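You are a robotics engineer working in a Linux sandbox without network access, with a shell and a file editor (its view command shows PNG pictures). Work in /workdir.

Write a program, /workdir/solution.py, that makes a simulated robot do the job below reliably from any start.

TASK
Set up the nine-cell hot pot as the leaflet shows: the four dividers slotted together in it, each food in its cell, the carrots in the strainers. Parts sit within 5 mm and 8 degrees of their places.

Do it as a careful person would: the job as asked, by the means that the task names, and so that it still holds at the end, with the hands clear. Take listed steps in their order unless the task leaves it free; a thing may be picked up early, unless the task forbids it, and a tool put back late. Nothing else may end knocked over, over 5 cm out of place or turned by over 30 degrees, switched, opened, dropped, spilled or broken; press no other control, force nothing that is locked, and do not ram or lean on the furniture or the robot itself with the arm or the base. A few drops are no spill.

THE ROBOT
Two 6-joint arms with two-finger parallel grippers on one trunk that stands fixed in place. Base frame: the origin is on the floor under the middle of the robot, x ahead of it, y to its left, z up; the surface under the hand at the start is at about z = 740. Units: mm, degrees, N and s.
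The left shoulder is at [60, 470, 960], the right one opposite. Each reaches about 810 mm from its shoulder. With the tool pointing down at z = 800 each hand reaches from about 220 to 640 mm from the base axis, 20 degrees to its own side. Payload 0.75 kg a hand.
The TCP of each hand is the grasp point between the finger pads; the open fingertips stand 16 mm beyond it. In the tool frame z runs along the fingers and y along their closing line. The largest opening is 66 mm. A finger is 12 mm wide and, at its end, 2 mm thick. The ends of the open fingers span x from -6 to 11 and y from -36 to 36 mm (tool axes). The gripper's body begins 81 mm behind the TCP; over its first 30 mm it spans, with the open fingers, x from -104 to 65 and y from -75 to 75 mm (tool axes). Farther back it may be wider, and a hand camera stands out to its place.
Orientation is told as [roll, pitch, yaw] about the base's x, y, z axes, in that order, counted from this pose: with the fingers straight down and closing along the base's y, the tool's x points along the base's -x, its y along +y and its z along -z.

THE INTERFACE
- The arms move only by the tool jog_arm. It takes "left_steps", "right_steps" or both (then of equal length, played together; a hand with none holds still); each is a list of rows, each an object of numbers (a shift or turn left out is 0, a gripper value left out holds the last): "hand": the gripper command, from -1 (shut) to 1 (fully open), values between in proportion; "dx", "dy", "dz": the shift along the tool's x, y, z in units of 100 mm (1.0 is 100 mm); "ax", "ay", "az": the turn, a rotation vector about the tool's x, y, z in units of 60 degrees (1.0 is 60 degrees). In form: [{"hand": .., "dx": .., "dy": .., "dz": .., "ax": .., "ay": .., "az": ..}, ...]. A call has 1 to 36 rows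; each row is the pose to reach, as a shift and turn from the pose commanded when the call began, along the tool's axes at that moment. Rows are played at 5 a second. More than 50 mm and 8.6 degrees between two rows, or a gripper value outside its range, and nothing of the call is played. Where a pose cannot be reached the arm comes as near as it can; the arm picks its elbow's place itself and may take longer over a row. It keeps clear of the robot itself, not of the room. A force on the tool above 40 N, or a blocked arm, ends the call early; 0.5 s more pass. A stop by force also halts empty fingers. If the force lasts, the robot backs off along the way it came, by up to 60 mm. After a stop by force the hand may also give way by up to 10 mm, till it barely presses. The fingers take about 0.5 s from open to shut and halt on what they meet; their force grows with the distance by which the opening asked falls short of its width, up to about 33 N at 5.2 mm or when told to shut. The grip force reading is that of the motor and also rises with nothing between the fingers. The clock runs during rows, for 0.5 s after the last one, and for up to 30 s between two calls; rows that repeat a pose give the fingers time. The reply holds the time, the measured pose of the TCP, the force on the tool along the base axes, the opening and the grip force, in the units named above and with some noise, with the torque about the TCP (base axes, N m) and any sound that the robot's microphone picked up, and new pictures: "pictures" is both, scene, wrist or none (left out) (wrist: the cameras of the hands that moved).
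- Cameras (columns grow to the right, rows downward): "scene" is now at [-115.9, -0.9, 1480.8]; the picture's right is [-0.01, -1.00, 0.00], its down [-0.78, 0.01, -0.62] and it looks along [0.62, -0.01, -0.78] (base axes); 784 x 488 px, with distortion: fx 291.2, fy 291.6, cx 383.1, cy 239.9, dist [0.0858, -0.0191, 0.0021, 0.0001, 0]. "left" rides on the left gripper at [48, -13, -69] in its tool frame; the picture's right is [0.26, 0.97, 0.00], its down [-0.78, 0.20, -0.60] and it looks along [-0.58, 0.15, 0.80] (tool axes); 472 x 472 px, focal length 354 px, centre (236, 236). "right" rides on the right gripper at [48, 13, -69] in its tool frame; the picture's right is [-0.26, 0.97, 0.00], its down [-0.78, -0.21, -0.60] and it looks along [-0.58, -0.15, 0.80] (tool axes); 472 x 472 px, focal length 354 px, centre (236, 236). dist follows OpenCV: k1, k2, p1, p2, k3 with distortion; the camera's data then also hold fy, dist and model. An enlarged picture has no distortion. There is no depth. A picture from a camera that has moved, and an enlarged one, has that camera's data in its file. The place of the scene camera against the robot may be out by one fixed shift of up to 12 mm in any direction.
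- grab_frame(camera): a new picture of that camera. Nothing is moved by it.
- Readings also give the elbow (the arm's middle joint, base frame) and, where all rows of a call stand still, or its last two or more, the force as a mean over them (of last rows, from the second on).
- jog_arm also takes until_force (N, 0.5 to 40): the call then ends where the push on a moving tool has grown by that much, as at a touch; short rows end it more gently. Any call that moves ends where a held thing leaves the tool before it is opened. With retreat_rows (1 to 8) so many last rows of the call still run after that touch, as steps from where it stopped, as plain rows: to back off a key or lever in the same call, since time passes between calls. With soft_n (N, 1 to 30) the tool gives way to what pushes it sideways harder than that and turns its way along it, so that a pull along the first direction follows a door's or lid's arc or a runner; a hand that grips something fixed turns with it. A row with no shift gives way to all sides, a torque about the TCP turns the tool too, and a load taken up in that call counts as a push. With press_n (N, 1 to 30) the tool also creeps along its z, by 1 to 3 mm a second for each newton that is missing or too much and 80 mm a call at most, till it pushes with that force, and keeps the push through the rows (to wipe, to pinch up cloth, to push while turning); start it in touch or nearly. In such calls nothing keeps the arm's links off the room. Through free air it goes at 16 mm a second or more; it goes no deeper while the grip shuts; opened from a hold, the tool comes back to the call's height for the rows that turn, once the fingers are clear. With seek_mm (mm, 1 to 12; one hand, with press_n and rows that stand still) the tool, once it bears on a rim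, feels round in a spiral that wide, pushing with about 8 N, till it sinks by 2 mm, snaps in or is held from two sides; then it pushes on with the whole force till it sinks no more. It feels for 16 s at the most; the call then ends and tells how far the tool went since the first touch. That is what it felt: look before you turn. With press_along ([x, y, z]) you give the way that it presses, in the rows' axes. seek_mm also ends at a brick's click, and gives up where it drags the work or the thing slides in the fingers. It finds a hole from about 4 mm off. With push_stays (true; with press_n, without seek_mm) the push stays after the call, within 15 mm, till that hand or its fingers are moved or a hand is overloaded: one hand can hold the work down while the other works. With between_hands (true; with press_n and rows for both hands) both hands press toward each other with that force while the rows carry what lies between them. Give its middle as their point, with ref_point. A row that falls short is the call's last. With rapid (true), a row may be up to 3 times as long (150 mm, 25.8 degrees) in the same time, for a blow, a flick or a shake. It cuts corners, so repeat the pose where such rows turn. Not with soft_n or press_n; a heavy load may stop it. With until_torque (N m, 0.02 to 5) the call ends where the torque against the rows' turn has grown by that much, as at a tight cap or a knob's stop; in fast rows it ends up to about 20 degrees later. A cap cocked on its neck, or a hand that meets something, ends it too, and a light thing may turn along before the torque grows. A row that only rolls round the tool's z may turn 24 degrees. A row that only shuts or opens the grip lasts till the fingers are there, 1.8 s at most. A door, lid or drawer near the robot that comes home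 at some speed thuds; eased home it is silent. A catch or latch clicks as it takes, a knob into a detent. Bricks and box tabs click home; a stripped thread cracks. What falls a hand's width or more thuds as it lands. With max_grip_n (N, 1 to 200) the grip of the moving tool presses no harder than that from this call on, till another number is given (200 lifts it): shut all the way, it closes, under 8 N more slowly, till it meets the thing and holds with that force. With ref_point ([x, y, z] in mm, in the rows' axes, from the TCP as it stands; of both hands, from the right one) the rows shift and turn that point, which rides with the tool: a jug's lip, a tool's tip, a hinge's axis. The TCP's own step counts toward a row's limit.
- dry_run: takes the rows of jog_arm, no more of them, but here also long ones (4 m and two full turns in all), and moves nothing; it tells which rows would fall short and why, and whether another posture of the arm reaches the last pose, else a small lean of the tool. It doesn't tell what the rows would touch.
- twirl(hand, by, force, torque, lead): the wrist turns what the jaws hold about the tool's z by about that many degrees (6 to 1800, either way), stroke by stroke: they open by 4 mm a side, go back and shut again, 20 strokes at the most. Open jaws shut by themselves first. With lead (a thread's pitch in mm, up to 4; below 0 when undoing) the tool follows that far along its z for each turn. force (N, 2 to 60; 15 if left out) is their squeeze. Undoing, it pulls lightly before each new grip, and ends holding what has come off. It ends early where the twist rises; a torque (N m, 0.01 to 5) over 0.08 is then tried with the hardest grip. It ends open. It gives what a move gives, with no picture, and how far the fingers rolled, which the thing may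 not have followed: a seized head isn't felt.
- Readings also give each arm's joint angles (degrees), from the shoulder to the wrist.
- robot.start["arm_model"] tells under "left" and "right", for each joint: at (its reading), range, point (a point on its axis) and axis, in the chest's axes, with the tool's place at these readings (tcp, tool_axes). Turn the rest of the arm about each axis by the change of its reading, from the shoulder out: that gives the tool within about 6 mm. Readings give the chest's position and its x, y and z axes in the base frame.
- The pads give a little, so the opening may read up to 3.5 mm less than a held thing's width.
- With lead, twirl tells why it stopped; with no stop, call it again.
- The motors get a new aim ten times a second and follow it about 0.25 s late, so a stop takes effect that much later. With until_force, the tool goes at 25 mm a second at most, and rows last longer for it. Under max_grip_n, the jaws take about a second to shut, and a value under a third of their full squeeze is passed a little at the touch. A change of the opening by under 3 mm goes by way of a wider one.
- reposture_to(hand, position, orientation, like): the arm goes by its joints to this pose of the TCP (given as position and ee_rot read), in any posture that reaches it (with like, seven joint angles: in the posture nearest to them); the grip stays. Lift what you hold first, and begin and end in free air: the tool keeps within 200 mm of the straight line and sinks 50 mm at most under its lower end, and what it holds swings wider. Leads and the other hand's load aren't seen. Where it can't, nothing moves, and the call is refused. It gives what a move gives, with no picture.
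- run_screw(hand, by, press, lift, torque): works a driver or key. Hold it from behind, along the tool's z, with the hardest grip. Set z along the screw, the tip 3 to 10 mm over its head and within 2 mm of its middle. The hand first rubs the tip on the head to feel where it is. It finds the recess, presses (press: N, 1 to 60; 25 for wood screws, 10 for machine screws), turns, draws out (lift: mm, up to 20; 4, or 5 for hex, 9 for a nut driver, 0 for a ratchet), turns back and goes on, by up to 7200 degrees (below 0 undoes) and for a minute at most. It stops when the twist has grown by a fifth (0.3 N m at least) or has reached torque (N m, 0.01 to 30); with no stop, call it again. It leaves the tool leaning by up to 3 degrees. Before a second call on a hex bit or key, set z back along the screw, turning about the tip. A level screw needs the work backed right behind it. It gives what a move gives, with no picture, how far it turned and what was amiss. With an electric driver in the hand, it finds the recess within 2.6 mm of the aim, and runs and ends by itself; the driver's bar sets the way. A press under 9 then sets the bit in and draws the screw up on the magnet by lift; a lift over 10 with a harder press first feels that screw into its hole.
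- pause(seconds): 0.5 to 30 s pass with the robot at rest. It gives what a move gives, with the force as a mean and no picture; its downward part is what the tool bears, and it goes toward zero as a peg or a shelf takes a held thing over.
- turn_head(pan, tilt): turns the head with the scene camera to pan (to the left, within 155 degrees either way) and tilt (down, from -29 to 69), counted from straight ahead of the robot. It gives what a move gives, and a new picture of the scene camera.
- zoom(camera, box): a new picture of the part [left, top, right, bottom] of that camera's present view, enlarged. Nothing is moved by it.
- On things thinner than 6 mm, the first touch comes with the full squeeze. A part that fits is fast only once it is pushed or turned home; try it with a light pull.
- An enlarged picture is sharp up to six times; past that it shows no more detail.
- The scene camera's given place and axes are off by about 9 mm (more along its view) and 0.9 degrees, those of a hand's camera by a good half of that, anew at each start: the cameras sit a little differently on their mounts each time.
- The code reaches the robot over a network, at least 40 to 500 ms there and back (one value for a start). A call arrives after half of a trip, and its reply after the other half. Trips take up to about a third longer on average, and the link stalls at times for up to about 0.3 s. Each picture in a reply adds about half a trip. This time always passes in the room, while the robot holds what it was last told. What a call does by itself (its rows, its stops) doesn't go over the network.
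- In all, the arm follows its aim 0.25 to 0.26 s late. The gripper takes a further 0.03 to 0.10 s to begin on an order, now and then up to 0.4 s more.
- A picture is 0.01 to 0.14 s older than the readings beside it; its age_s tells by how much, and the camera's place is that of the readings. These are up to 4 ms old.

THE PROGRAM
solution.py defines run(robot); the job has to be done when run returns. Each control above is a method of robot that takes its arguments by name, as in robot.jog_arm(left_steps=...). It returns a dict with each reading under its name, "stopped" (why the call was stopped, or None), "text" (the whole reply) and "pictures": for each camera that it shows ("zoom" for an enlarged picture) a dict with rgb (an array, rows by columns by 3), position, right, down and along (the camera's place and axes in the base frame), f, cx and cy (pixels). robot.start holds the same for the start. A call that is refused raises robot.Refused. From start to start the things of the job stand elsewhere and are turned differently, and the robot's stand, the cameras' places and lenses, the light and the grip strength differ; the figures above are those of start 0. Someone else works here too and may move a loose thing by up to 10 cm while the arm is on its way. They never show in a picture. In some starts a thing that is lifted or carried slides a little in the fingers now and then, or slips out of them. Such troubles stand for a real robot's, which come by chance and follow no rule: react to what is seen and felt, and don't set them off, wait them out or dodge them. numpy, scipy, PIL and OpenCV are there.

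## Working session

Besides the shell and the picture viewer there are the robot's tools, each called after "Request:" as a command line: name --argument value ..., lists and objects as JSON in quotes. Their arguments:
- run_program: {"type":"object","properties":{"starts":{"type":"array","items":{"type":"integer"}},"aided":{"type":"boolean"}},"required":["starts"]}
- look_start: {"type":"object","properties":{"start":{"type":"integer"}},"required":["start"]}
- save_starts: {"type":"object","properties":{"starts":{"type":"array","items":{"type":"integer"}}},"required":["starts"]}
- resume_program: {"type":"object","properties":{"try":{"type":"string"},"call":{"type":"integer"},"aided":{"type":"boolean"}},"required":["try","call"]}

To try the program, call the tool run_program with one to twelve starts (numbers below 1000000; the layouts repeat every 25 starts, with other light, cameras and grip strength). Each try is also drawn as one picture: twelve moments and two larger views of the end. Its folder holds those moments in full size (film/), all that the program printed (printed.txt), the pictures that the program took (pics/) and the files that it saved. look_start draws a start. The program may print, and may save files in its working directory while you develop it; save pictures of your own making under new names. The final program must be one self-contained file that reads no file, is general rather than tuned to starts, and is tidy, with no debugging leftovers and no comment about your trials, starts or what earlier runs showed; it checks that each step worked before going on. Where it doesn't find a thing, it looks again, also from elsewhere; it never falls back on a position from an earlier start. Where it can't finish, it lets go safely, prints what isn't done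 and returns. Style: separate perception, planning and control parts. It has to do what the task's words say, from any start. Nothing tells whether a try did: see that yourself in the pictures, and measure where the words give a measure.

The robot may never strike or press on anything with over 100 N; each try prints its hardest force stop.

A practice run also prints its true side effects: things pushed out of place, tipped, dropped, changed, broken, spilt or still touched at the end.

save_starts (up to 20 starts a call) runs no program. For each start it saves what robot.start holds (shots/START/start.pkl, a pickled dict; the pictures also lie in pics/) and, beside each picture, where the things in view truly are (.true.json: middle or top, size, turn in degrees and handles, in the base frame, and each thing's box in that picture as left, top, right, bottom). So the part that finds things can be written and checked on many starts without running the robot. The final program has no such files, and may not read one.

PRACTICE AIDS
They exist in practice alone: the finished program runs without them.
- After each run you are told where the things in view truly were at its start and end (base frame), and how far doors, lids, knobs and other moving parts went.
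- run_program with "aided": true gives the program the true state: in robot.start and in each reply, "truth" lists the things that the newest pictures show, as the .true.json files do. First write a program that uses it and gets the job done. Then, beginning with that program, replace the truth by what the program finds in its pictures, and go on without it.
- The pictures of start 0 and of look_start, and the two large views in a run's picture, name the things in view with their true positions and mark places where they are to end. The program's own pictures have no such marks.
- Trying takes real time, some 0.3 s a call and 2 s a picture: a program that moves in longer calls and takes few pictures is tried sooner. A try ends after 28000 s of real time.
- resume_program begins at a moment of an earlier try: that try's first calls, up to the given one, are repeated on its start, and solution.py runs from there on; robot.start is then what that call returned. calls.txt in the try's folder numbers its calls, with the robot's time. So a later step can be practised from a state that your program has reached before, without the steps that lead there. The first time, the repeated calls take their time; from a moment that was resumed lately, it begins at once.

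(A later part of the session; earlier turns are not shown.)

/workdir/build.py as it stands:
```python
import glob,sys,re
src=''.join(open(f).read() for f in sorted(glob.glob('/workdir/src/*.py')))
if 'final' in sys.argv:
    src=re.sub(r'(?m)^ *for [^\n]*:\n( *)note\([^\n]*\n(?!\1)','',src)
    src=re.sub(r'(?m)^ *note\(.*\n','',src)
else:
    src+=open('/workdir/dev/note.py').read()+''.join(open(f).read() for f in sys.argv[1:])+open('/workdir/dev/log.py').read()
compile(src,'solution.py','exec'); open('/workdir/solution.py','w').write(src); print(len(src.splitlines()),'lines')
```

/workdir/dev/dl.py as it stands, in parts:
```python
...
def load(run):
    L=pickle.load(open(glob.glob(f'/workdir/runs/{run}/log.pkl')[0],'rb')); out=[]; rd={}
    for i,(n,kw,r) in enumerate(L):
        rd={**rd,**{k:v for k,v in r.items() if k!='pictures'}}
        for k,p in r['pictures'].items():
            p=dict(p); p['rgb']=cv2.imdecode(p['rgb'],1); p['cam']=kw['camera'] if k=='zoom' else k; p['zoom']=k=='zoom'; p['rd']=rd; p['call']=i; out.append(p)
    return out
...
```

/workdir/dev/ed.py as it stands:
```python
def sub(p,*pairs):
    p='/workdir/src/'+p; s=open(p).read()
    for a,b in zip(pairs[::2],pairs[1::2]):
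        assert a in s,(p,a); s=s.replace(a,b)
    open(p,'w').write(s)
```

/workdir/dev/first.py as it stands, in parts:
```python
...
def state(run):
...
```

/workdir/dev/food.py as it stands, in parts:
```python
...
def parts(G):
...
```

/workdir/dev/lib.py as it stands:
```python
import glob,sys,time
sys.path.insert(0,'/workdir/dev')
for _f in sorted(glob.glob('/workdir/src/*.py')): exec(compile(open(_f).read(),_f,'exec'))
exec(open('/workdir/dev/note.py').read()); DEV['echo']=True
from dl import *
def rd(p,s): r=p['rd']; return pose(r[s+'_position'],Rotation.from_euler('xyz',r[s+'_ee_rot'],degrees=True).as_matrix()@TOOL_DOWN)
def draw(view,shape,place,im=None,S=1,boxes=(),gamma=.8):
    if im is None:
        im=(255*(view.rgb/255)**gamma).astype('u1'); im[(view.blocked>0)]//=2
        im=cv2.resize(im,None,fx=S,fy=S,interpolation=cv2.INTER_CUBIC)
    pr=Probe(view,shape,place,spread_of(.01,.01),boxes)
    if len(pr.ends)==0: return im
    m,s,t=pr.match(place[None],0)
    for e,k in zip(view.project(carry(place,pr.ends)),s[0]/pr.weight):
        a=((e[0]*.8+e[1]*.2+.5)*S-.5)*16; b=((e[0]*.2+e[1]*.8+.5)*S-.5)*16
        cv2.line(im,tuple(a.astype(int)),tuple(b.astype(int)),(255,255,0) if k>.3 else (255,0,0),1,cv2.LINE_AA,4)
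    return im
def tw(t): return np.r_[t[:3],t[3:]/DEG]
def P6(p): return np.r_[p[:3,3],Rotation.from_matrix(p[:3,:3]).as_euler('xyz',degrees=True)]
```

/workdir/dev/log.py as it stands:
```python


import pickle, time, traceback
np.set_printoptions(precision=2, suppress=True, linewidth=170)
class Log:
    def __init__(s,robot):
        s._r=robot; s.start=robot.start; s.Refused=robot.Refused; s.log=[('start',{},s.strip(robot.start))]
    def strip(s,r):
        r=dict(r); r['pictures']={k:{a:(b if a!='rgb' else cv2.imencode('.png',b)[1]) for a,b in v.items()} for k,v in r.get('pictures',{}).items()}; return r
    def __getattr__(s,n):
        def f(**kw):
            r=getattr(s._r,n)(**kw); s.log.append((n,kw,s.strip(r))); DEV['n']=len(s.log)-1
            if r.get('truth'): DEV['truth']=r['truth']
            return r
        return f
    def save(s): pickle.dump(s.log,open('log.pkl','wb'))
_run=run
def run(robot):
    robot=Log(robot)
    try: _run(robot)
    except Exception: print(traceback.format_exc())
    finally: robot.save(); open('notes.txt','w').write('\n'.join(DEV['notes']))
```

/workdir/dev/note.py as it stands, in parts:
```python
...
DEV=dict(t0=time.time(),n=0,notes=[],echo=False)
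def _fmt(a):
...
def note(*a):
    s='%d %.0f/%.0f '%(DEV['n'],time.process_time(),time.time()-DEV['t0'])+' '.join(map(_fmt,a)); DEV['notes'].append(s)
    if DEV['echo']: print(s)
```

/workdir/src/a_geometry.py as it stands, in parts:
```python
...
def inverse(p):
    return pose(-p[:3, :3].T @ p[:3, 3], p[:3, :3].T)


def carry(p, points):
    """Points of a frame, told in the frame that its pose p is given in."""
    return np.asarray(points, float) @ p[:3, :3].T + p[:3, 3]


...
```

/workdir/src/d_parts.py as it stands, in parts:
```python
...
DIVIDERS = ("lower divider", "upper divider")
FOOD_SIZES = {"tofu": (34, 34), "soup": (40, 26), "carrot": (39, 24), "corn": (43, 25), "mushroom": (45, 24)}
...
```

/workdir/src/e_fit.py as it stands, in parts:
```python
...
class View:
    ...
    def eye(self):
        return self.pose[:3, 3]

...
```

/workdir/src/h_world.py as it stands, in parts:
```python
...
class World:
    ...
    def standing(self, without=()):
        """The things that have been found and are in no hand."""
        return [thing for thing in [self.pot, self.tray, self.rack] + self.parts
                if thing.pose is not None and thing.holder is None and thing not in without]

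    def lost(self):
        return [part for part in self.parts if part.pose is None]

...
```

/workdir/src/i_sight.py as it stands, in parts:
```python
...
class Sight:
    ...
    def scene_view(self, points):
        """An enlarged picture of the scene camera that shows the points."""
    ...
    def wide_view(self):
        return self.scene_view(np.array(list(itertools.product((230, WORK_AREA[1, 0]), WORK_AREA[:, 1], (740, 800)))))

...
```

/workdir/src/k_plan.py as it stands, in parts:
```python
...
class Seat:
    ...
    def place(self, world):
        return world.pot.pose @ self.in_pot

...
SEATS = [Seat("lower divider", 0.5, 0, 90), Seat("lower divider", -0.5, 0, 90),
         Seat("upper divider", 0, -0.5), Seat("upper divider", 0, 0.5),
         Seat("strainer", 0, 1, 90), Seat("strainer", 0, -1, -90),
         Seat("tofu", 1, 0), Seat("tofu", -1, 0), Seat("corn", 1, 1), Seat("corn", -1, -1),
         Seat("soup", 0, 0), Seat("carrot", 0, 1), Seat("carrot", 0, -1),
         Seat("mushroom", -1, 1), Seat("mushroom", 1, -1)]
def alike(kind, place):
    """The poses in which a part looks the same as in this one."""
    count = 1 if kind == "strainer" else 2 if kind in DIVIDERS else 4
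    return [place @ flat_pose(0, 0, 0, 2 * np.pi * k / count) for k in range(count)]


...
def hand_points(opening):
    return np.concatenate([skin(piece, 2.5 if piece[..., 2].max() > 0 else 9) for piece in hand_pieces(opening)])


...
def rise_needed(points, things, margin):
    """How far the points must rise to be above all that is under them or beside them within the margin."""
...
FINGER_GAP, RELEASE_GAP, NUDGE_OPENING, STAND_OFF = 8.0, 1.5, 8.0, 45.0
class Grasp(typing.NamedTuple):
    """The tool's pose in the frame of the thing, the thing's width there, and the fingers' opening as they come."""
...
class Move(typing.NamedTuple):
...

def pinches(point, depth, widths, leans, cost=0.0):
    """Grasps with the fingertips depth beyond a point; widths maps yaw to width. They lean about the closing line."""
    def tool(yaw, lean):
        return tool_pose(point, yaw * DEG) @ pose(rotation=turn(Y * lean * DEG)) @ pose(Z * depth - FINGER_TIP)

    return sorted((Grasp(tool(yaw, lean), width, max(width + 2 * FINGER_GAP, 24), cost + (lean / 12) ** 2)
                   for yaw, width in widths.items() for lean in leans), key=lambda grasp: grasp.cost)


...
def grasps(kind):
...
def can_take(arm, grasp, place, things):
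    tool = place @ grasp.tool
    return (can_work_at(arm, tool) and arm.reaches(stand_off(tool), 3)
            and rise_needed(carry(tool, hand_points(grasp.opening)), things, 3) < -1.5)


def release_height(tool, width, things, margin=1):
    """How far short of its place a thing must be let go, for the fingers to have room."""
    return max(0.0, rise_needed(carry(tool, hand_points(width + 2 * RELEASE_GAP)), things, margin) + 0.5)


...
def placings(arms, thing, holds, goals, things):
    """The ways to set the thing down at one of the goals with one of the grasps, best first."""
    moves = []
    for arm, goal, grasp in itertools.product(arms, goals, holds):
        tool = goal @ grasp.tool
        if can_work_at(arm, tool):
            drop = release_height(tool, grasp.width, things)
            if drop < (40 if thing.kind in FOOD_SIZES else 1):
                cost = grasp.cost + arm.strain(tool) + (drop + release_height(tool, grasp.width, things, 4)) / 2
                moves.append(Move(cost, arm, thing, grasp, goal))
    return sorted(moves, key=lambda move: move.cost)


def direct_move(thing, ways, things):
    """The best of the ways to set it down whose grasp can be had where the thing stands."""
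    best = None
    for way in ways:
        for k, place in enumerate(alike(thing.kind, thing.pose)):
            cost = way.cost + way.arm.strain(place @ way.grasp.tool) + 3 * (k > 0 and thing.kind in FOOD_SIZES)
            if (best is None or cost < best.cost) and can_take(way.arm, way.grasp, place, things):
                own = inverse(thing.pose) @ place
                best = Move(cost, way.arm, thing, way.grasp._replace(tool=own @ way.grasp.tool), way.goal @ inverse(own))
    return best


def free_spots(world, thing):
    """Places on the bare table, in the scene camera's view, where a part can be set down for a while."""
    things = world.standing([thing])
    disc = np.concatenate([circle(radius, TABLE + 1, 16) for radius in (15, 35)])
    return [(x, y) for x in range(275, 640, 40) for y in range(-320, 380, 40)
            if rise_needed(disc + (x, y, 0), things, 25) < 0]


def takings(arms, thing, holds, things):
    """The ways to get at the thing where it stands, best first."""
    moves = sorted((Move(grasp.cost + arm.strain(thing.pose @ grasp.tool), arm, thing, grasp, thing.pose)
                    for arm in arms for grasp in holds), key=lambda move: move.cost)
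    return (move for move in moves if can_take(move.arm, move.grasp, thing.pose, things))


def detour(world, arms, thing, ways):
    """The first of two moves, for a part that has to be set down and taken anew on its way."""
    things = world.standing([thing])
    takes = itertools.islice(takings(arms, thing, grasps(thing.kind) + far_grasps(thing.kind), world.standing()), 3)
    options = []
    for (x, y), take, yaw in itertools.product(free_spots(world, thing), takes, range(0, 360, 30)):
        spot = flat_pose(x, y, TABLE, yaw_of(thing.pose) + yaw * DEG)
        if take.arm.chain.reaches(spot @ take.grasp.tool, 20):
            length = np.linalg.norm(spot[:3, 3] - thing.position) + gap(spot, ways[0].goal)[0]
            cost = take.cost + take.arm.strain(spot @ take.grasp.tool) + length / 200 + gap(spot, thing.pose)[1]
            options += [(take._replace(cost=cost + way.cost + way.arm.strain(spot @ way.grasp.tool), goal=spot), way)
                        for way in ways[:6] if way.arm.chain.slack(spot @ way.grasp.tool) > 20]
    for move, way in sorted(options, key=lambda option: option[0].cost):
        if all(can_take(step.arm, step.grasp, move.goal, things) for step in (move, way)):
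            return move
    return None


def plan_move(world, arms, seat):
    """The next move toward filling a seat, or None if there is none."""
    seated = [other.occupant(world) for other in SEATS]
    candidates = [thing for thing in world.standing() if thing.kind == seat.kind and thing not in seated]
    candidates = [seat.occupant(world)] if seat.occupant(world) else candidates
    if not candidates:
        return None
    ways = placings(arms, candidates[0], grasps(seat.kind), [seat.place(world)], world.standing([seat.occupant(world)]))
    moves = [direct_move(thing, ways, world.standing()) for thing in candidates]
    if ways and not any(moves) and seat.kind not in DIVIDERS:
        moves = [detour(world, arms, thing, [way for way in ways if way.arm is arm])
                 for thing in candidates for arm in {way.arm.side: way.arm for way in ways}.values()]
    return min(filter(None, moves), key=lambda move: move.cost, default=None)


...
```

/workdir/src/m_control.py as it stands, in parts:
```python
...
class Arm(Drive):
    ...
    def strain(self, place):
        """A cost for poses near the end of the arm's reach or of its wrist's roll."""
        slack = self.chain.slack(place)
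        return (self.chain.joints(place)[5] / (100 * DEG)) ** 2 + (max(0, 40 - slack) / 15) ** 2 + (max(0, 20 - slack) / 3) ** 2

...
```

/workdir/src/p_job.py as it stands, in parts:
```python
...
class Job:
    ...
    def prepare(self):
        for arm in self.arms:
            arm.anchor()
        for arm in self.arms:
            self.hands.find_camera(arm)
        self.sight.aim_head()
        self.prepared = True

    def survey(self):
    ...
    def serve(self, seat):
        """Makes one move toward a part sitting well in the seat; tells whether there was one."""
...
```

Request:
run_program --starts '[33,34,35,36,37,38,39,40,42,43]'

```text
start 33: the program ran to its end; ended at 841 s after 343 calls; force stops 0; side effects: none; picture: runs/027_start33/film.png
truly, at the start (base frame, mm): square pot middle [535.0, 33.0, 772.0], turned -88.0 degrees; slotted divider middle [537.0, 349.0, 777.0], turned 5.0 degrees; slotted divider middle [543.0, 279.0, 777.0], turned 5.0 degrees; slotted divider middle [540.0, 314.0, 777.0], turned 5.0 degrees; slotted divider middle [546.0, 245.0, 777.0], turned 5.0 degrees; strainer middle [714.0, -199.0, 790.0], turned -64.0 degrees; strainer middle [742.0, -295.0, 790.0], turned -104.0 degrees; corn round middle [454.0, -192.0, 756.0], turned -101.0 degrees; corn round middle [519.0, -337.0, 756.0], turned -91.0 degrees; tofu cube middle [525.0, -195.0, 761.0], turned -95.0 degrees; tofu cube middle [593.0, -269.0, 761.0], turned -87.0 degrees; shiitake mushroom middle [451.0, -263.0, 756.0], turned -99.0 degrees; shiitake mushroom middle [590.0, -340.0, 756.0], turned -85.0 degrees; carrot round middle [448.0, -334.0, 756.0], turned -97.0 degrees; carrot round middle [596.0, -199.0, 756.0], turned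 -89.0 degrees; soup base block middle [522.0, -266.0, 757.0], turned -93.0 degrees
truly, at the end (base frame, mm): square pot middle [530.0, 33.0, 772.0], turned -88.0 degrees; slotted divider middle [568.0, 34.0, 771.0], turned -88.0 degrees; slotted divider middle [491.0, 31.0, 771.0], turned -88.0 degrees; slotted divider middle [531.0, -4.0, 771.0], turned 2.0 degrees; slotted divider middle [529.0, 70.0, 771.0], turned 2.0 degrees; strainer middle [527.0, 112.0, 794.0], turned 92.0 degrees; strainer middle [534.0, -45.0, 794.0], turned -88.0 degrees; corn round middle [605.0, 114.0, 756.0], turned -96.0 degrees; corn round middle [458.0, -45.0, 756.0], turned -86.0 degrees; tofu cube middle [454.0, 30.0, 761.0], turned -88.0 degrees; tofu cube middle [606.0, 37.0, 761.0], turned -87.0 degrees; shiitake mushroom middle [453.0, 106.0, 756.0], turned -88.0 degrees; shiitake mushroom middle [590.0, -340.0, 756.0], turned -85.0 degrees; carrot round middle [533.0, -43.0, 760.0], turned -92.0 degrees; carrot round middle [527.0, 110.0, 760.0], turned -83.0 degrees; soup base block middle [530.0, 32.0, 757.0], turned -88.0 degrees
Looking again, as the fingers do not get around the strainer.
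Not done: the mushroom at cell (+1, -1).

start 34: the program ran to its end; ended at 757 s after 333 calls; force stops 0; side effects: none; picture: runs/027_start34/film.png
truly, at the start (base frame, mm): square pot middle [542.0, 32.0, 772.0], turned -92.0 degrees; slotted divider middle [567.0, 352.0, 777.0], turned -19.0 degrees; slotted divider middle [545.0, 286.0, 777.0], turned -19.0 degrees; slotted divider middle [556.0, 319.0, 777.0], turned -19.0 degrees; slotted divider middle [533.0, 253.0, 777.0], turned -19.0 degrees; strainer middle [700.0, -202.0, 790.0], turned -80.0 degrees; strainer middle [720.0, -289.0, 790.0], turned -92.0 degrees; corn round middle [460.0, -168.0, 756.0], turned -99.0 degrees; corn round middle [529.0, -310.0, 756.0], turned -89.0 degrees; tofu cube middle [531.0, -168.0, 761.0], turned -93.0 degrees; tofu cube middle [601.0, -240.0, 761.0], turned -85.0 degrees; shiitake mushroom middle [459.0, -239.0, 756.0], turned -97.0 degrees; shiitake mushroom middle [600.0, -311.0, 756.0], turned -83.0 degrees; carrot round middle [458.0, -310.0, 756.0], turned -95.0 degrees; carrot round middle [602.0, -169.0, 756.0], turned -87.0 degrees; soup base block middle [530.0, -239.0, 757.0], turned -91.0 degrees
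truly, at the end (base frame, mm): square pot middle [537.0, 31.0, 772.0], turned -92.0 degrees; slotted divider middle [498.0, 34.0, 771.0], turned -92.0 degrees; slotted divider middle [574.0, 31.0, 771.0], turned -92.0 degrees; slotted divider middle [535.0, -5.0, 771.0], turned -2.0 degrees; slotted divider middle [538.0, 69.0, 771.0], turned -2.0 degrees; strainer middle [536.0, -46.0, 794.0], turned -92.0 degrees; strainer middle [541.0, 110.0, 794.0], turned 88.0 degrees; corn round middle [616.0, 104.0, 756.0], turned -101.0 degrees; corn round middle [459.0, -41.0, 756.0], turned -90.0 degrees; tofu cube middle [612.0, 28.0, 761.0], turned -92.0 degrees; tofu cube middle [462.0, 35.0, 761.0], turned -92.0 degrees; shiitake mushroom middle [464.0, 110.0, 756.0], turned -92.0 degrees; shiitake mushroom middle [600.0, -311.0, 756.0], turned -83.0 degrees; carrot round middle [539.0, 107.0, 760.0], turned -101.0 degrees; carrot round middle [533.0, -43.0, 760.0], turned -178.0 degrees; soup base block middle [535.0, 33.0, 757.0], turned -92.0 degrees
Not done: the mushroom at cell (+1, -1).

start 35: the program ran to its end; ended at 695 s after 315 calls; force stops 0; side effects: none; picture: runs/027_start35/film.png
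truly, at the start (base frame, mm): square pot middle [568.0, 24.0, 772.0], turned -86.0 degrees; slotted divider middle [541.0, 353.0, 777.0], turned 26.0 degrees; slotted divider middle [571.0, 290.0, 777.0], turned 26.0 degrees; slotted divider middle [556.0, 321.0, 777.0], turned 26.0 degrees; slotted divider middle [586.0, 258.0, 777.0], turned 26.0 degrees; strainer middle [700.0, -208.0, 790.0], turned -84.0 degrees; strainer middle [720.0, -315.0, 790.0], turned -93.0 degrees; corn round middle [380.0, -182.0, 756.0], turned -99.0 degrees; corn round middle [448.0, -325.0, 756.0], turned -89.0 degrees; tofu cube middle [451.0, -183.0, 761.0], turned -93.0 degrees; tofu cube middle [521.0, -256.0, 761.0], turned -85.0 degrees; shiitake mushroom middle [379.0, -253.0, 756.0], turned -97.0 degrees; shiitake mushroom middle [519.0, -327.0, 756.0], turned -83.0 degrees; carrot round middle [377.0, -324.0, 756.0], turned -95.0 degrees; carrot round middle [522.0, -185.0, 756.0], turned -87.0 degrees; soup base block middle [450.0, -254.0, 757.0], turned -91.0 degrees
truly, at the end (base frame, mm): square pot middle [564.0, 25.0, 772.0], turned -87.0 degrees; slotted divider middle [601.0, 27.0, 771.0], turned -87.0 degrees; slotted divider middle [526.0, 24.0, 771.0], turned -87.0 degrees; slotted divider middle [566.0, -13.0, 771.0], turned 3.0 degrees; slotted divider middle [562.0, 64.0, 771.0], turned 2.0 degrees; strainer middle [569.0, -53.0, 794.0], turned -86.0 degrees; strainer middle [559.0, 103.0, 794.0], turned 94.0 degrees; corn round middle [635.0, 105.0, 756.0], turned -95.0 degrees; corn round middle [494.0, -55.0, 756.0], turned -85.0 degrees; tofu cube middle [488.0, 21.0, 761.0], turned -86.0 degrees; tofu cube middle [639.0, 29.0, 761.0], turned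 -87.0 degrees; shiitake mushroom middle [484.0, 97.0, 756.0], turned -87.0 degrees; shiitake mushroom middle [519.0, -327.0, 756.0], turned -83.0 degrees; carrot round middle [569.0, -50.0, 760.0], turned -91.0 degrees; carrot round middle [558.0, 101.0, 760.0], turned -82.0 degrees; soup base block middle [564.0, 25.0, 757.0], turned -87.0 degrees
Not done: the mushroom at cell (+1, -1).

start 36: the program ran to its end; ended at 826 s after 338 calls; force stops 0; side effects: none; picture: runs/027_start36/film.png
truly, at the start (base frame, mm): square pot middle [581.0, 26.0, 772.0], turned -94.0 degrees; slotted divider middle [511.0, 350.0, 777.0], turned 30.0 degrees; slotted divider middle [547.0, 290.0, 777.0], turned 30.0 degrees; slotted divider middle [529.0, 320.0, 777.0], turned 30.0 degrees; slotted divider middle [564.0, 259.0, 777.0], turned 30.0 degrees; strainer middle [699.0, -211.0, 790.0], turned -100.0 degrees; strainer middle [689.0, -337.0, 790.0], turned -98.0 degrees; corn round middle [433.0, -184.0, 756.0], turned -97.0 degrees; corn round middle [506.0, -325.0, 756.0], turned -87.0 degrees; tofu cube middle [504.0, -183.0, 761.0], turned -91.0 degrees; tofu cube middle [576.0, -253.0, 761.0], turned -83.0 degrees; shiitake mushroom middle [434.0, -255.0, 756.0], turned -95.0 degrees; shiitake mushroom middle [577.0, -324.0, 756.0], turned -81.0 degrees; carrot round middle [435.0, -326.0, 756.0], turned -93.0 degrees; carrot round middle [575.0, -182.0, 756.0], turned -85.0 degrees; soup base block middle [505.0, -254.0, 757.0], turned -89.0 degrees
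truly, at the end (base frame, mm): square pot middle [576.0, 27.0, 772.0], turned -94.0 degrees; slotted divider middle [614.0, 24.0, 771.0], turned -94.0 degrees; slotted divider middle [539.0, 28.0, 771.0], turned -94.0 degrees; slotted divider middle [573.0, -11.0, 771.0], turned -3.0 degrees; slotted divider middle [580.0, 64.0, 771.0], turned -2.0 degrees; strainer middle [572.0, -51.0, 794.0], turned -94.0 degrees; strainer middle [582.0, 105.0, 794.0], turned 85.0 degrees; corn round middle [657.0, 96.0, 756.0], turned -103.0 degrees; corn round middle [496.0, -43.0, 756.0], turned -92.0 degrees; tofu cube middle [501.0, 31.0, 761.0], turned -94.0 degrees; tofu cube middle [651.0, 25.0, 761.0], turned -94.0 degrees; shiitake mushroom middle [507.0, 107.0, 756.0], turned -109.0 degrees; shiitake mushroom middle [577.0, -324.0, 756.0], turned -81.0 degrees; carrot round middle [571.0, -47.0, 760.0], turned -97.0 degrees; carrot round middle [582.0, 103.0, 760.0], turned -90.0 degrees; soup base block middle [577.0, 27.0, 757.0], turned -94.0 degrees
Looking again, as the strainer is not where it was.
Not done: the mushroom at cell (+1, -1).

start 37: the program ran to its end; ended at 707 s after 319 calls; force stops 0; side effects: none; picture: runs/027_start37/film.png
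truly, at the start (base frame, mm): square pot middle [536.0, 17.0, 772.0], turned -88.0 degrees; slotted divider middle [575.0, 333.0, 777.0], turned 3.0 degrees; slotted divider middle [579.0, 263.0, 777.0], turned 3.0 degrees; slotted divider middle [577.0, 298.0, 777.0], turned 3.0 degrees; slotted divider middle [581.0, 228.0, 777.0], turned 3.0 degrees; strainer middle [713.0, -210.0, 790.0], turned -101.0 degrees; strainer middle [732.0, -298.0, 790.0], turned -95.0 degrees; corn round middle [437.0, -196.0, 756.0], turned -94.0 degrees; corn round middle [518.0, -332.0, 756.0], turned -84.0 degrees; tofu cube middle [507.0, -191.0, 761.0], turned -88.0 degrees; tofu cube middle [583.0, -257.0, 761.0], turned -80.0 degrees; shiitake mushroom middle [442.0, -267.0, 756.0], turned -92.0 degrees; shiitake mushroom middle [589.0, -327.0, 756.0], turned -78.0 degrees; carrot round middle [447.0, -338.0, 756.0], turned -90.0 degrees; carrot round middle [578.0, -186.0, 756.0], turned -82.0 degrees; soup base block middle [513.0, -262.0, 757.0], turned -86.0 degrees
truly, at the end (base frame, mm): square pot middle [531.0, 16.0, 772.0], turned -88.0 degrees; slotted divider middle [568.0, 17.0, 771.0], turned -88.0 degrees; slotted divider middle [494.0, 14.0, 771.0], turned -88.0 degrees; slotted divider middle [532.0, -22.0, 771.0], turned 2.0 degrees; slotted divider middle [530.0, 54.0, 771.0], turned 3.0 degrees; strainer middle [535.0, -63.0, 794.0], turned -88.0 degrees; strainer middle [527.0, 94.0, 794.0], turned 91.0 degrees; corn round middle [604.0, 94.0, 756.0], turned -96.0 degrees; corn round middle [459.0, -63.0, 756.0], turned -86.0 degrees; tofu cube middle [456.0, 12.0, 761.0], turned -88.0 degrees; tofu cube middle [606.0, 18.0, 761.0], turned -88.0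 degrees; shiitake mushroom middle [454.0, 87.0, 756.0], turned -133.0 degrees; shiitake mushroom middle [589.0, -327.0, 756.0], turned -78.0 degrees; carrot round middle [533.0, -61.0, 760.0], turned -92.0 degrees; carrot round middle [529.0, 90.0, 760.0], turned -84.0 degrees; soup base block middle [530.0, 16.0, 757.0], turned -88.0 degrees
Not done: the mushroom at cell (+1, -1).

start 38: the program ran to its end; ended at 816 s after 379 calls; force stops 0; side effects: none; picture: runs/027_start38/film.png
truly, at the start (base frame, mm): square pot middle [542.0, 22.0, 772.0], turned -89.0 degrees; slotted divider middle [493.0, 347.0, 777.0], turned 20.0 degrees; slotted divider middle [517.0, 281.0, 777.0], turned 20.0 degrees; slotted divider middle [505.0, 314.0, 777.0], turned 20.0 degrees; slotted divider middle [529.0, 248.0, 777.0], turned 20.0 degrees; strainer middle [729.0, -175.0, 790.0], turned -87.0 degrees; strainer middle [687.0, -320.0, 790.0], turned -73.0 degrees; corn round middle [416.0, -191.0, 756.0], turned -96.0 degrees; corn round middle [492.0, -331.0, 756.0], turned -86.0 degrees; tofu cube middle [487.0, -189.0, 761.0], turned -90.0 degrees; tofu cube middle [560.0, -257.0, 761.0], turned -82.0 degrees; shiitake mushroom middle [418.0, -262.0, 756.0], turned -94.0 degrees; shiitake mushroom middle [563.0, -328.0, 756.0], turned -80.0 degrees; carrot round middle [421.0, -333.0, 756.0], turned -92.0 degrees; carrot round middle [558.0, -186.0, 756.0], turned -84.0 degrees; soup base block middle [489.0, -260.0, 757.0], turned -88.0 degrees
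truly, at the end (base frame, mm): square pot middle [537.0, 20.0, 772.0], turned -89.0 degrees; slotted divider middle [574.0, 21.0, 771.0], turned -89.0 degrees; slotted divider middle [498.0, 20.0, 771.0], turned 91.0 degrees; slotted divider middle [537.0, -16.0, 771.0], turned 1.0 degrees; slotted divider middle [536.0, 57.0, 771.0], turned 1.0 degrees; strainer middle [539.0, -58.0, 794.0], turned -89.0 degrees; strainer middle [537.0, 98.0, 794.0], turned 91.0 degrees; corn round middle [612.0, 98.0, 756.0], turned -97.0 degrees; corn round middle [462.0, -58.0, 756.0], turned -87.0 degrees; tofu cube middle [461.0, 19.0, 761.0], turned -89.0 degrees; tofu cube middle [613.0, 23.0, 761.0], turned -89.0 degrees; shiitake mushroom middle [460.0, 95.0, 756.0], turned -89.0 degrees; shiitake mushroom middle [563.0, -328.0, 756.0], turned -80.0 degrees; carrot round middle [538.0, -56.0, 760.0], turned -93.0 degrees; carrot round middle [535.0, 97.0, 760.0], turned -70.0 degrees; soup base block middle [537.0, 20.0, 757.0], turned -89.0 degrees
Looking again, as the lower divider does not go down.
Looking again, as the lower divider does not go down.
Not done: the mushroom at cell (+1, -1).

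start 39: the program ran to its end; ended at 772 s after 318 calls; force stops 0; side effects: none; picture: runs/027_start39/film.png
truly, at the start (base frame, mm): square pot middle [540.0, 19.0, 772.0], turned -89.0 degrees; slotted divider middle [530.0, 328.0, 777.0], turned 12.0 degrees; slotted divider middle [544.0, 259.0, 777.0], turned 12.0 degrees; slotted divider middle [537.0, 293.0, 777.0], turned 12.0 degrees; slotted divider middle [551.0, 225.0, 777.0], turned 12.0 degrees; strainer middle [713.0, -191.0, 790.0], turned -101.0 degrees; strainer middle [711.0, -298.0, 790.0], turned -76.0 degrees; corn round middle [448.0, -182.0, 756.0], turned -98.0 degrees; corn round middle [518.0, -324.0, 756.0], turned -88.0 degrees; tofu cube middle [519.0, -182.0, 761.0], turned -92.0 degrees; tofu cube middle [590.0, -254.0, 761.0], turned -84.0 degrees; shiitake mushroom middle [448.0, -253.0, 756.0], turned -96.0 degrees; shiitake mushroom middle [589.0, -325.0, 756.0], turned -82.0 degrees; carrot round middle [447.0, -324.0, 756.0], turned -94.0 degrees; carrot round middle [590.0, -183.0, 756.0], turned -86.0 degrees; soup base block middle [519.0, -253.0, 757.0], turned -90.0 degrees
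truly, at the end (base frame, mm): square pot middle [535.0, 18.0, 772.0], turned -89.0 degrees; slotted divider middle [573.0, 19.0, 771.0], turned -89.0 degrees; slotted divider middle [497.0, 18.0, 771.0], turned -89.0 degrees; slotted divider middle [535.0, -19.0, 771.0], turned 1.0 degrees; slotted divider middle [534.0, 55.0, 771.0], turned 1.0 degrees; strainer middle [537.0, -60.0, 794.0], turned -89.0 degrees; strainer middle [534.0, 95.0, 794.0], turned 91.0 degrees; corn round middle [611.0, 94.0, 756.0], turned -98.0 degrees; corn round middle [461.0, -59.0, 756.0], turned -87.0 degrees; tofu cube middle [611.0, 21.0, 761.0], turned -89.0 degrees; tofu cube middle [459.0, 16.0, 761.0], turned -89.0 degrees; shiitake mushroom middle [460.0, 93.0, 756.0], turned -89.0 degrees; shiitake mushroom middle [589.0, -325.0, 756.0], turned -82.0 degrees; carrot round middle [537.0, -55.0, 760.0], turned -95.0 degrees; carrot round middle [534.0, 93.0, 760.0], turned -70.0 degrees; soup base block middle [535.0, 18.0, 757.0], turned -89.0 degrees
Not done: the mushroom at cell (+1, -1).

start 40: the program ran to its end; ended at 756 s after 340 calls; force stops 0; side effects: none; picture: runs/027_start40/film.png
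truly, at the start (base frame, mm): square pot middle [520.0, 23.0, 772.0], turned -91.0 degrees; slotted divider middle [576.0, 338.0, 777.0], turned -30.0 degrees; slotted divider middle [541.0, 277.0, 777.0], turned -30.0 degrees; slotted divider middle [558.0, 308.0, 777.0], turned -30.0 degrees; slotted divider middle [524.0, 247.0, 777.0], turned -30.0 degrees; strainer middle [752.0, -208.0, 790.0], turned -65.0 degrees; strainer middle [701.0, -325.0, 790.0], turned -71.0 degrees; corn round middle [434.0, -203.0, 756.0], turned -98.0 degrees; corn round middle [505.0, -345.0, 756.0], turned -88.0 degrees; tofu cube middle [505.0, -203.0, 761.0], turned -92.0 degrees; tofu cube middle [576.0, -274.0, 761.0], turned -84.0 degrees; shiitake mushroom middle [434.0, -274.0, 756.0], turned -96.0 degrees; shiitake mushroom middle [576.0, -345.0, 756.0], turned -82.0 degrees; carrot round middle [434.0, -345.0, 756.0], turned -94.0 degrees; carrot round middle [576.0, -203.0, 756.0], turned -86.0 degrees; soup base block middle [505.0, -274.0, 757.0], turned -90.0 degrees
truly, at the end (base frame, mm): square pot middle [515.0, 23.0, 772.0], turned -91.0 degrees; slotted divider middle [477.0, 25.0, 771.0], turned -91.0 degrees; slotted divider middle [553.0, 23.0, 771.0], turned -91.0 degrees; slotted divider middle [515.0, 61.0, 771.0], turned -1.0 degrees; slotted divider middle [515.0, -13.0, 771.0], turned -1.0 degrees; strainer middle [514.0, -55.0, 794.0], turned -91.0 degrees; strainer middle [517.0, 103.0, 794.0], turned 89.0 degrees; corn round middle [594.0, 98.0, 756.0], turned -99.0 degrees; corn round middle [439.0, -52.0, 756.0], turned -89.0 degrees; tofu cube middle [440.0, 25.0, 761.0], turned -91.0 degrees; tofu cube middle [591.0, 23.0, 761.0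], turned -91.0 degrees; shiitake mushroom middle [441.0, 100.0, 756.0], turned -91.0 degrees; shiitake mushroom middle [576.0, -345.0, 756.0], turned -82.0 degrees; carrot round middle [515.0, -52.0, 760.0], turned -96.0 degrees; carrot round middle [517.0, 100.0, 760.0], turned -71.0 degrees; soup base block middle [516.0, 24.0, 757.0], turned -91.0 degrees
Looking again, as the move was stopped: stopped in row 9 (right hand): the held thing left the tool; the commanded pose is now the measured one.
Not done: the mushroom at cell (+1, -1).

start 42: the program ran to its end; ended at 752 s after 325 calls; force stops 0; side effects: none; picture: runs/027_start42/film.png
truly, at the start (base frame, mm): square pot middle [564.0, 22.0, 772.0], turned -89.0 degrees; slotted divider middle [548.0, 319.0, 777.0], turned -8.0 degrees; slotted divider middle [538.0, 250.0, 777.0], turned -8.0 degrees; slotted divider middle [543.0, 284.0, 777.0], turned -8.0 degrees; slotted divider middle [533.0, 215.0, 777.0], turned -8.0 degrees; strainer middle [699.0, -207.0, 790.0], turned -89.0 degrees; strainer middle [711.0, -338.0, 790.0], turned -105.0 degrees; corn round middle [455.0, -186.0, 756.0], turned -104.0 degrees; corn round middle [510.0, -335.0, 756.0], turned -94.0 degrees; tofu cube middle [525.0, -194.0, 761.0], turned -98.0 degrees; tofu cube middle [588.0, -272.0, 761.0], turned -90.0 degrees; shiitake mushroom middle [447.0, -257.0, 756.0], turned -102.0 degrees; shiitake mushroom middle [580.0, -343.0, 756.0], turned -88.0 degrees; carrot round middle [439.0, -328.0, 756.0], turned -100.0 degrees; carrot round middle [596.0, -202.0, 756.0], turned -92.0 degrees; soup base block middle [517.0, -265.0, 757.0], turned -96.0 degrees
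truly, at the end (base frame, mm): square pot middle [560.0, 22.0, 772.0], turned -89.0 degrees; slotted divider middle [597.0, 23.0, 771.0], turned -89.0 degrees; slotted divider middle [521.0, 23.0, 771.0], turned -89.0 degrees; slotted divider middle [559.0, -15.0, 771.0], turned 1.0 degrees; slotted divider middle [558.0, 62.0, 771.0], turned 0.0 degrees; strainer middle [561.0, -55.0, 794.0], turned -89.0 degrees; strainer middle [559.0, 101.0, 794.0], turned 91.0 degrees; corn round middle [634.0, 98.0, 756.0], turned -98.0 degrees; corn round middle [485.0, -54.0, 756.0], turned -88.0 degrees; tofu cube middle [636.0, 24.0, 761.0], turned -90.0 degrees; tofu cube middle [484.0, 23.0, 761.0], turned -90.0 degrees; shiitake mushroom middle [484.0, 100.0, 756.0], turned -89.0 degrees; shiitake mushroom middle [580.0, -343.0, 756.0], turned -88.0 degrees; carrot round middle [561.0, -53.0, 760.0], turned -93.0 degrees; carrot round middle [559.0, 98.0, 760.0], turned -85.0 degrees; soup base block middle [560.0, 23.0, 757.0], turned -89.0 degrees
Not done: the mushroom at cell (+1, -1).

start 43: the program ran to its end; ended at 565 s after 244 calls; force stops 0; side effects: none; picture: runs/027_start43/film.png
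truly, at the start (base frame, mm): square pot middle [539.0, 15.0, 772.0], turned -89.0 degrees; slotted divider middle [476.0, 348.0, 777.0], turned 2.0 degrees; slotted divider middle [478.0, 278.0, 777.0], turned 2.0 degrees; slotted divider middle [477.0, 313.0, 777.0], turned 2.0 degrees; slotted divider middle [479.0, 243.0, 777.0], turned 2.0 degrees; strainer middle [748.0, -214.0, 790.0], turned -75.0 degrees; strainer middle [687.0, -330.0, 790.0], turned -84.0 degrees; corn round middle [460.0, -191.0, 756.0], turned -100.0 degrees; corn round middle [526.0, -335.0, 756.0], turned -90.0 degrees; tofu cube middle [531.0, -193.0, 761.0], turned -94.0 degrees; tofu cube middle [599.0, -266.0, 761.0], turned -86.0 degrees; shiitake mushroom middle [457.0, -262.0, 756.0], turned -98.0 degrees; shiitake mushroom middle [597.0, -337.0, 756.0], turned -84.0 degrees; carrot round middle [455.0, -333.0, 756.0], turned -96.0 degrees; carrot round middle [601.0, -195.0, 756.0], turned -88.0 degrees; soup base block middle [528.0, -264.0, 757.0], turned -92.0 degrees
truly, at the end (base frame, mm): square pot middle [535.0, 14.0, 772.0], turned -89.0 degrees; slotted divider middle [458.0, 407.0, 741.0], turned -1.0 degrees; slotted divider middle [572.0, 14.0, 771.0], turned -89.0 degrees; slotted divider middle [478.0, 309.0, 777.0], turned 0.0 degrees; slotted divider middle [479.0, 239.0, 777.0], turned 0.0 degrees; strainer middle [748.0, -214.0, 790.0], turned -75.0 degrees; strainer middle [687.0, -330.0, 790.0], turned -84.0 degrees; corn round middle [460.0, -191.0, 756.0], turned -100.0 degrees; corn round middle [526.0, -335.0, 756.0], turned -90.0 degrees; tofu cube middle [531.0, -193.0, 761.0], turned -94.0 degrees; tofu cube middle [599.0, -266.0, 761.0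], turned -86.0 degrees; shiitake mushroom middle [457.0, -262.0, 756.0], turned -98.0 degrees; shiitake mushroom middle [597.0, -337.0, 756.0], turned -84.0 degrees; carrot round middle [455.0, -333.0, 756.0], turned -96.0 degrees; carrot round middle [601.0, -195.0, 756.0], turned -88.0 degrees; soup base block middle [528.0, -264.0, 757.0], turned -92.0 degrees
Looking again, as the pot is not where it was.
Looking again, as the move was stopped: stopped in row 10 (left hand): the held thing left the tool; the commanded pose is now the measured one.
Not done: the lower divider at cell (-0.5, +0); the upper divider at cell (+0, -0.5); the upper divider at cell (+0, +0.5); the strainer at cell (+0, +1); the strainer at cell (+0, -1); the tofu at cell (+1, +0); the tofu at cell (-1, +0); the corn at cell (+1, +1); the corn at cell (-1, -1); the soup at cell (+0, +0); the carrot at cell (+0, +1); the carrot at cell (+0, -1); the mushroom at cell (-1, +1); the mushroom at cell (+1, -1).
```

```bash
cd /workdir/dev && cat tplan.py && cat > tm.py <<'E'
from first import *
job,_=state('024_start18'); w=job.world; w.pot.pose=lib.WORKPLACE
for p,s in list(zip(w.parts,lib.SEATS))[:14]: p.pose=s.place(w)
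s=lib.SEATS[14]; th=w.parts[14]
ways=lib.placings(job.arms,th,lib.grasps('mushroom'),[s.place(w)],w.standing())
for m in ways: print(m.arm.side,lib._fmt(m.grasp.tool),'%.1f'%m.cost,'drop %.1f'%lib.release_height(m.goal@m.grasp.tool,45,w.standing()),[ '%.1f'%lib.rise_needed(lib.carry(p@m.grasp.tool,lib.hand_points(m.grasp.opening)),w.standing(),3) for p in lib.alike('mushroom',th.pose)])
E
python tm.py | head -30
```

```text
from hv import *
LAY=pickle.load(open('lay.pkl','rb'))
class R: start=pickle.load(open('../shots/0/start.pkl','rb'))
def mkworld(s):
    J=Job(R); W=J.world; sc=tscene(LAY[s]); 
    for k,p in sc:
        if k=='pot': W.pot.pose=p
        else: next(t for t in W.parts if t.kind==k and t.pose is None).pose=p@flat_pose(0,0,0,np.pi/2*(k in FOOD_SIZES))
    d=[p for k,p in sc if k in DIVIDERS]; W.rack.pose=flat_pose(*np.mean(d,0)[:2,3],740,yaw_of(d[0]))
    f=np.array([p[:3,3] for k,p in sc if k in FOOD_SIZES]); c=f.mean(0); z=(f-c)@[1,1j,0]; W.tray.pose=flat_pose(*c[:2],740,np.angle(-np.sum(z**4))/4)
    return J
if __name__=='__main__':
  for s in map(int,sys.argv[1:]):
    J=mkworld(s); W=J.world; home=W.pot.pose
    g,h=plan_slide(W,J.arms,WORKPLACE); note('START',s,'slide',home,g,*[x.tool for x in h]); W.move(W.pot,g)
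    for seat in SEATS:
        for _ in range(3):
            if seat.occupant(W): break
            m=plan_move(W,J.arms,seat)
            if m is None: note('NONE',seat.name); break
            note(seat.name,m.arm.side,m.cost,'from',m.thing.pose@m.grasp.tool,'to',m.goal@m.grasp.tool,'drop',release_height(m.goal@m.grasp.tool,m.grasp.width,W.standing([m.thing]))); m.thing.pose=m.goal
    g,h=plan_slide(W,J.arms,home); note('back',g)
right [2.0 2.0 21.0 0.0 0.0 45.0] 28.3 drop 25.1 ['-5.0', '0.7', '-5.0', '0.7']
right [-2.7 2.7 20.7 0.0 5.0 135.0] 28.6 drop 24.6 ['1.1', '-4.6', '0.5', '-4.6']
right [1.2 -1.2 21.2 0.0 -5.0 -45.0] 28.9 drop 24.6 ['1.1', '-4.6', '0.5', '-4.6']
right [-2.0 2.0 21.0 0.0 0.0 135.0] 29.1 drop 25.1 ['0.7', '-5.0', '0.7', '-5.0']
right [2.0 -2.0 21.0 0.0 0.0 -45.0] 29.2 drop 25.1 ['0.7', '-5.0', '0.7', '-5.0']
right [-3.4 3.4 20.3 0.0 10.0 135.0] 31.3 drop 28.0 ['1.5', '-4.2', '0.3', '-4.2']
right [0.5 -0.5 21.3 0.0 -10.0 -45.0] 31.8 drop 28.0 ['1.5', '-4.2', '0.3', '-4.2']
right [2.7 2.7 20.7 0.0 5.0 45.0] 31.9 drop 28.5 ['-4.6', '1.1', '-4.6', '0.5']
right [1.2 1.2 21.2 -0.0 -5.0 45.0] 31.9 drop 28.5 ['-4.6', '0.5', '-4.6', '1.1']
right [2.7 -2.7 20.7 0.0 5.0 -45.0] 32.6 drop 28.5 ['0.5', '-4.6', '1.1', '-4.6']
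right [-1.2 1.2 21.2 0.0 -5.0 135.0] 32.7 drop 28.5 ['0.5', '-4.6', '1.1', '-4.6']
right [0.0 2.8 21.0 0.0 0.0 90.0] 32.9 drop 29.4 ['0.7', '-5.0', '0.7', '-5.0']
right [2.8 0.0 21.0 0.0 0.0 0.0] 32.9 drop 29.4 ['-5.0', '0.7', '-5.0', '0.7']
right [0.0 3.8 20.7 0.0 5.0 90.0] 34.1 drop 30.6 ['1.1', '-4.6', '1.1', '-4.6']
right [3.8 0.0 20.7 0.0 5.0 0.0] 34.2 drop 30.6 ['-4.6', '1.1', '-4.6', '1.1']
right [0.0 1.7 21.2 0.0 -5.0 90.0] 34.2 drop 30.6 ['1.1', '-4.6', '1.1', '-4.6']
right [1.7 0.0 21.2 0.0 -5.0 0.0] 34.2 drop 30.6 ['-4.6', '1.1', '-4.6', '1.1']
right [-2.8 0.0 21.0 0.0 0.0 180.0] 34.4 drop 29.4 ['-5.0', '0.7', '-5.0', '0.7']
right [-0.0 -2.8 21.0 0.0 0.0 -90.0] 34.6 drop 29.4 ['0.7', '-5.0', '0.7', '-5.0']
right [3.4 3.4 20.3 0.0 10.0 45.0] 34.7 drop 32.0 ['-4.2', '1.5', '-4.2', '0.3']
right [0.5 0.5 21.3 0.0 -10.0 45.0] 34.7 drop 32.0 ['-4.2', '0.3', '-4.2', '1.5']
right [-4.1 4.1 19.9 0.0 15.0 135.0] 35.4 drop 31.4 ['1.9', '-3.8', '0.0', '-3.8']
right [3.4 -3.4 20.3 -0.0 10.0 -45.0] 35.4 drop 32.0 ['0.3', '-4.2', '1.5', '-4.2']
right [-3.8 0.0 20.7 0.0 5.0 180.0] 35.6 drop 30.6 ['-4.6', '1.1', '-4.6', '1.1']
right [-0.5 0.5 21.3 0.0 -10.0 135.0] 35.6 drop 32.0 ['0.3', '-4.2', '1.5', '-4.2']
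right [-0.0 -3.8 20.7 0.0 5.0 -90.0] 35.8 drop 30.6 ['1.1', '-4.6', '1.1', '-4.6']
right [-1.7 0.0 21.2 0.0 -5.0 180.0] 35.8 drop 30.6 ['-4.6', '1.1', '-4.6', '1.1']
right [0.0 4.8 20.3 0.0 10.0 90.0] 35.9 drop 32.0 ['1.5', '-4.2', '1.5', '-4.2']
right [4.8 0.0 20.3 0.0 10.0 0.0] 35.9 drop 32.0 ['-4.2', '1.5', '-4.2', '1.5']
right [-0.0 -1.7 21.2 0.0 -5.0 -90.0] 36.0 drop 30.6 ['1.1', '-4.6', '1.1', '-4.6']
```

```bash
cd /workdir && head -3 runs/027_start43/calls.txt | cut -c1-200; for s in 40 43; do grep -n -B2 -i "left the\|stopped" runs/027_start$s/calls.txt | cut -c1-200; done; ls runs/027_start43/pics | wc -l;  python - <<'E'
import pickle
L=pickle.load(open('/workdir/runs/026_start31/log.pkl','rb'))
print([t for t in L[100][2]['truth'] if t['tilt']==101])
E
```

```text
1 0.8 s reposture_to
2 1.8 s reposture_to
3 6.6 s jog_arm
212
[{'name': 'slotted divider', 'centre': [391.0, 172.0, 746.0], 'size': [225.0, 2.0, 54.0], 'yaw': 20.0, 'tilt': 101, 'foot_top_z': [740.0, 752.0]}]
```

```bash
cd /workdir/dev && cat > /tmp/e5.py <<'E'
from ed import sub
import re
s=open('../src/k_plan.py').read()
a=s.index('def direct_move('); b=s.index('def free_spots(')
c=s.index('def takings('); d=s.index('def detour(')
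s=s[:a]+'''def feasible(moves, things):
    """The moves whose grasp can be had where their thing stands, best first; with a narrower opening if need be."""
    moves = [move._replace(cost=move.cost + move.arm.strain(move.thing.pose @ move.grasp.tool)) for move in moves]
    moves = [move._replace(cost=move.cost + less / 2, grasp=move.grasp._replace(opening=move.grasp.opening - less))
             for move in moves for less in (0, 4, 8) if move.grasp.opening - less >= move.grasp.width + FINGER_GAP]
    return (move for move in best_first(moves) if can_take(move.arm, move.grasp, move.thing.pose, things))


def takings(arms, thing, holds, things):
    """The ways to get at the thing where it stands, best first."""
    return feasible((Move(grasp.cost, arm, thing, grasp, thing.pose) for arm in arms for grasp in holds), things)


def direct_move(candidates, ways, things):
    """The best of the ways to set a part down for which one of the candidates can be taken, from any side that looks alike."""
    moves = [Move(way.cost + 3 * (k > 0 and thing.kind in FOOD_SIZES), way.arm, thing,
                  way.grasp._replace(tool=own @ way.grasp.tool), way.goal @ inverse(own))
             for thing in candidates for way in ways for k, own in enumerate(alike(thing.kind, np.eye(4)))]
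    return next(feasible(moves, things), None)


'''+s[b:c]+s[d:]
open('../src/k_plan.py','w').write(s)
sub('k_plan.py','''    moves = [direct_move(thing, ways, world.standing()) for thing in candidates]
''','''    moves = [direct_move(candidates, ways, world.standing())]
''','''    return sorted(moves, key=lambda move: move.cost)
''','''    return best_first(moves)
''','''def pinches(''','''def best_first(options):
    return sorted(options, key=lambda option: option.cost)


def pinches(''','''    return sorted((Grasp(tool(yaw, lean), width, max(width + 2 * FINGER_GAP, 24), cost + (lean / 12) ** 2)
                   for yaw, width in widths.items() for lean in leans), key=lambda grasp: grasp.cost)
''','''    return best_first(Grasp(tool(yaw, lean), width, max(width + 2 * FINGER_GAP, 24), cost + (lean / 12) ** 2)
                      for yaw, width in widths.items() for lean in leans)
''')
E
PYTHONPATH=. python /tmp/e5.py; export OMP_NUM_THREADS=1; (python tplan.py $(seq 0 12) > /tmp/p1.txt 2>&1 & python tplan.py $(seq 13 24) > /tmp/p2.txt 2>&1; wait); cat /tmp/p1.txt /tmp/p2.txt | grep -c START; grep -h "NONE\|Error" /tmp/p?.txt; grep -h mushroom /tmp/p?.txt | cut -c1-200 | head -8
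cat > x_drop.py <<'E'


class Dropper:
    """lets chosen carries slip: DEV['drop']=rows after the grip"""
    def __init__(s,r): s._r=r; s.start=r.start; s.Refused=r.Refused; s.left=None
    def __getattr__(s,n): return getattr(s._r,n)
    def jog_arm(s,**kw):
        keys=[k for k in kw if k.endswith('_steps')]
        if 'max_grip_n' in kw and len(keys)==1 and DEV.get('drop') is not None:
            s.left,s.key=DEV.pop('drop'),keys[0]; r=s._r.jog_arm(**kw); s.w=r[s.key[:-5]+'gripper_width']; return r
        if s.left is not None and s.key in kw:
            rows=kw[s.key]
            if rows[0].get('hand',-1)>-1: s.left=None
            elif s.left<len(rows):
                k=s.left; s.left=None; rows=(rows+rows[-1:]*4); h=min(1,2*(s.w+5)/66-1)
                kw[s.key]=(rows[:k]+[dict(r,hand=h) for r in rows[k:k+3]]+[dict(rows[k+2],hand=h)]*2)[:36]
                r=dict(s._r.jog_arm(**kw)); r['stopped']='dev slip %d'%k; return r
            else: s.left-=len(rows)
        return s._r.jog_arm(**kw)
E
cat > x_data.py <<'E'

def run(robot):
    rng=np.random.default_rng(int(robot.start['pictures']['scene']['rgb'].sum()))
    job=Job(Dropper(robot)); w=job.world
    def retry(f):
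        for _ in range(4):
            try: return f()
            except Trouble as t: note("TROUBLE",t); job.survey()
    job.prepare(); job.survey(); retry(job.calibrate); retry(job.fetch_pot)
    def drop(seat,rows):
        DEV['drop']=int(rows)
        try: job.serve(seat)
        except Trouble as t: note("DROP",seat.kind.split()[-1],rows,t)
        job.survey(); job.sight.wide_view(); note("AFTER",[p.kind for p in w.lost()])
        for p in w.lost():
            for c in ((330,150),(530,150),(330,330),(530,330),(330,-30)) if p.kind in DIVIDERS else ((330,-200),(500,-250),(650,-230),(330,-30)):
                job.sight.scene_view(np.array([(c[0]+a,c[1]+b,760) for a in(-140,140) for b in(-140,140)]))
            w.parts.remove(p)
        note("ENDDROP")
    k=rng.integers(0,3)
    for seat in SEATS[:k]: retry(lambda: job.serve(seat))
    drop(SEATS[k],rng.integers(7,28))
    drop(SEATS[4+rng.integers(2)],rng.integers(12,28))
    for j in rng.permutation(9)[:3]: drop(SEATS[6+j],rng.integers(14,28))
    drop(SEATS[k+1],rng.integers(7,28))
E
cd ..; python build.py dev/x_drop.py dev/x_data.py
```

```text
25
0 15/15 the mushroom at cell (-1, +1) right 28.93 from [427.3 -245.4 764.5 0.0 0.0 36.0] to [254.0 73.0 765.0 0.0 0.0 45.0] drop 25.09
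0 16/16 the mushroom at cell (+1, -1) right 32.46 from [564.8 -322.9 764.5 0.0 0.0 50.0] to [406.0 -79.0 765.0 0.0 0.0 45.0] drop 25.09
0 31/33 the mushroom at cell (-1, +1) right 28.94 from [420.3 -256.4 764.5 0.0 0.0 36.0] to [254.0 73.0 765.0 0.0 0.0 45.0] drop 25.09
0 33/34 the mushroom at cell (+1, -1) right 33.29 from [558.3 -336.1 764.7 0.0 -5.0 -40.0] to [405.2 -82.2 765.2 0.0 -5.0 -45.0] drop 24.64
0 47/49 the mushroom at cell (-1, +1) right 28.94 from [462.2 -248.2 764.5 0.0 0.0 39.0] to [254.0 73.0 765.0 0.0 0.0 45.0] drop 25.09
0 48/50 the mushroom at cell (+1, -1) right 32.49 from [602.7 -318.8 764.5 0.0 0.0 53.0] to [406.0 -79.0 765.0 0.0 0.0 45.0] drop 25.09
0 63/67 the mushroom at cell (-1, +1) right 28.95 from [419.1 -273.1 764.5 0.0 0.0 42.0] to [254.0 73.0 765.0 0.0 0.0 45.0] drop 25.09
0 64/68 the mushroom at cell (+1, -1) right 32.51 from [564.6 -335.7 764.5 0.0 0.0 56.0] to [406.0 -79.0 765.0 0.0 0.0 45.0] drop 25.09
2306 lines
```

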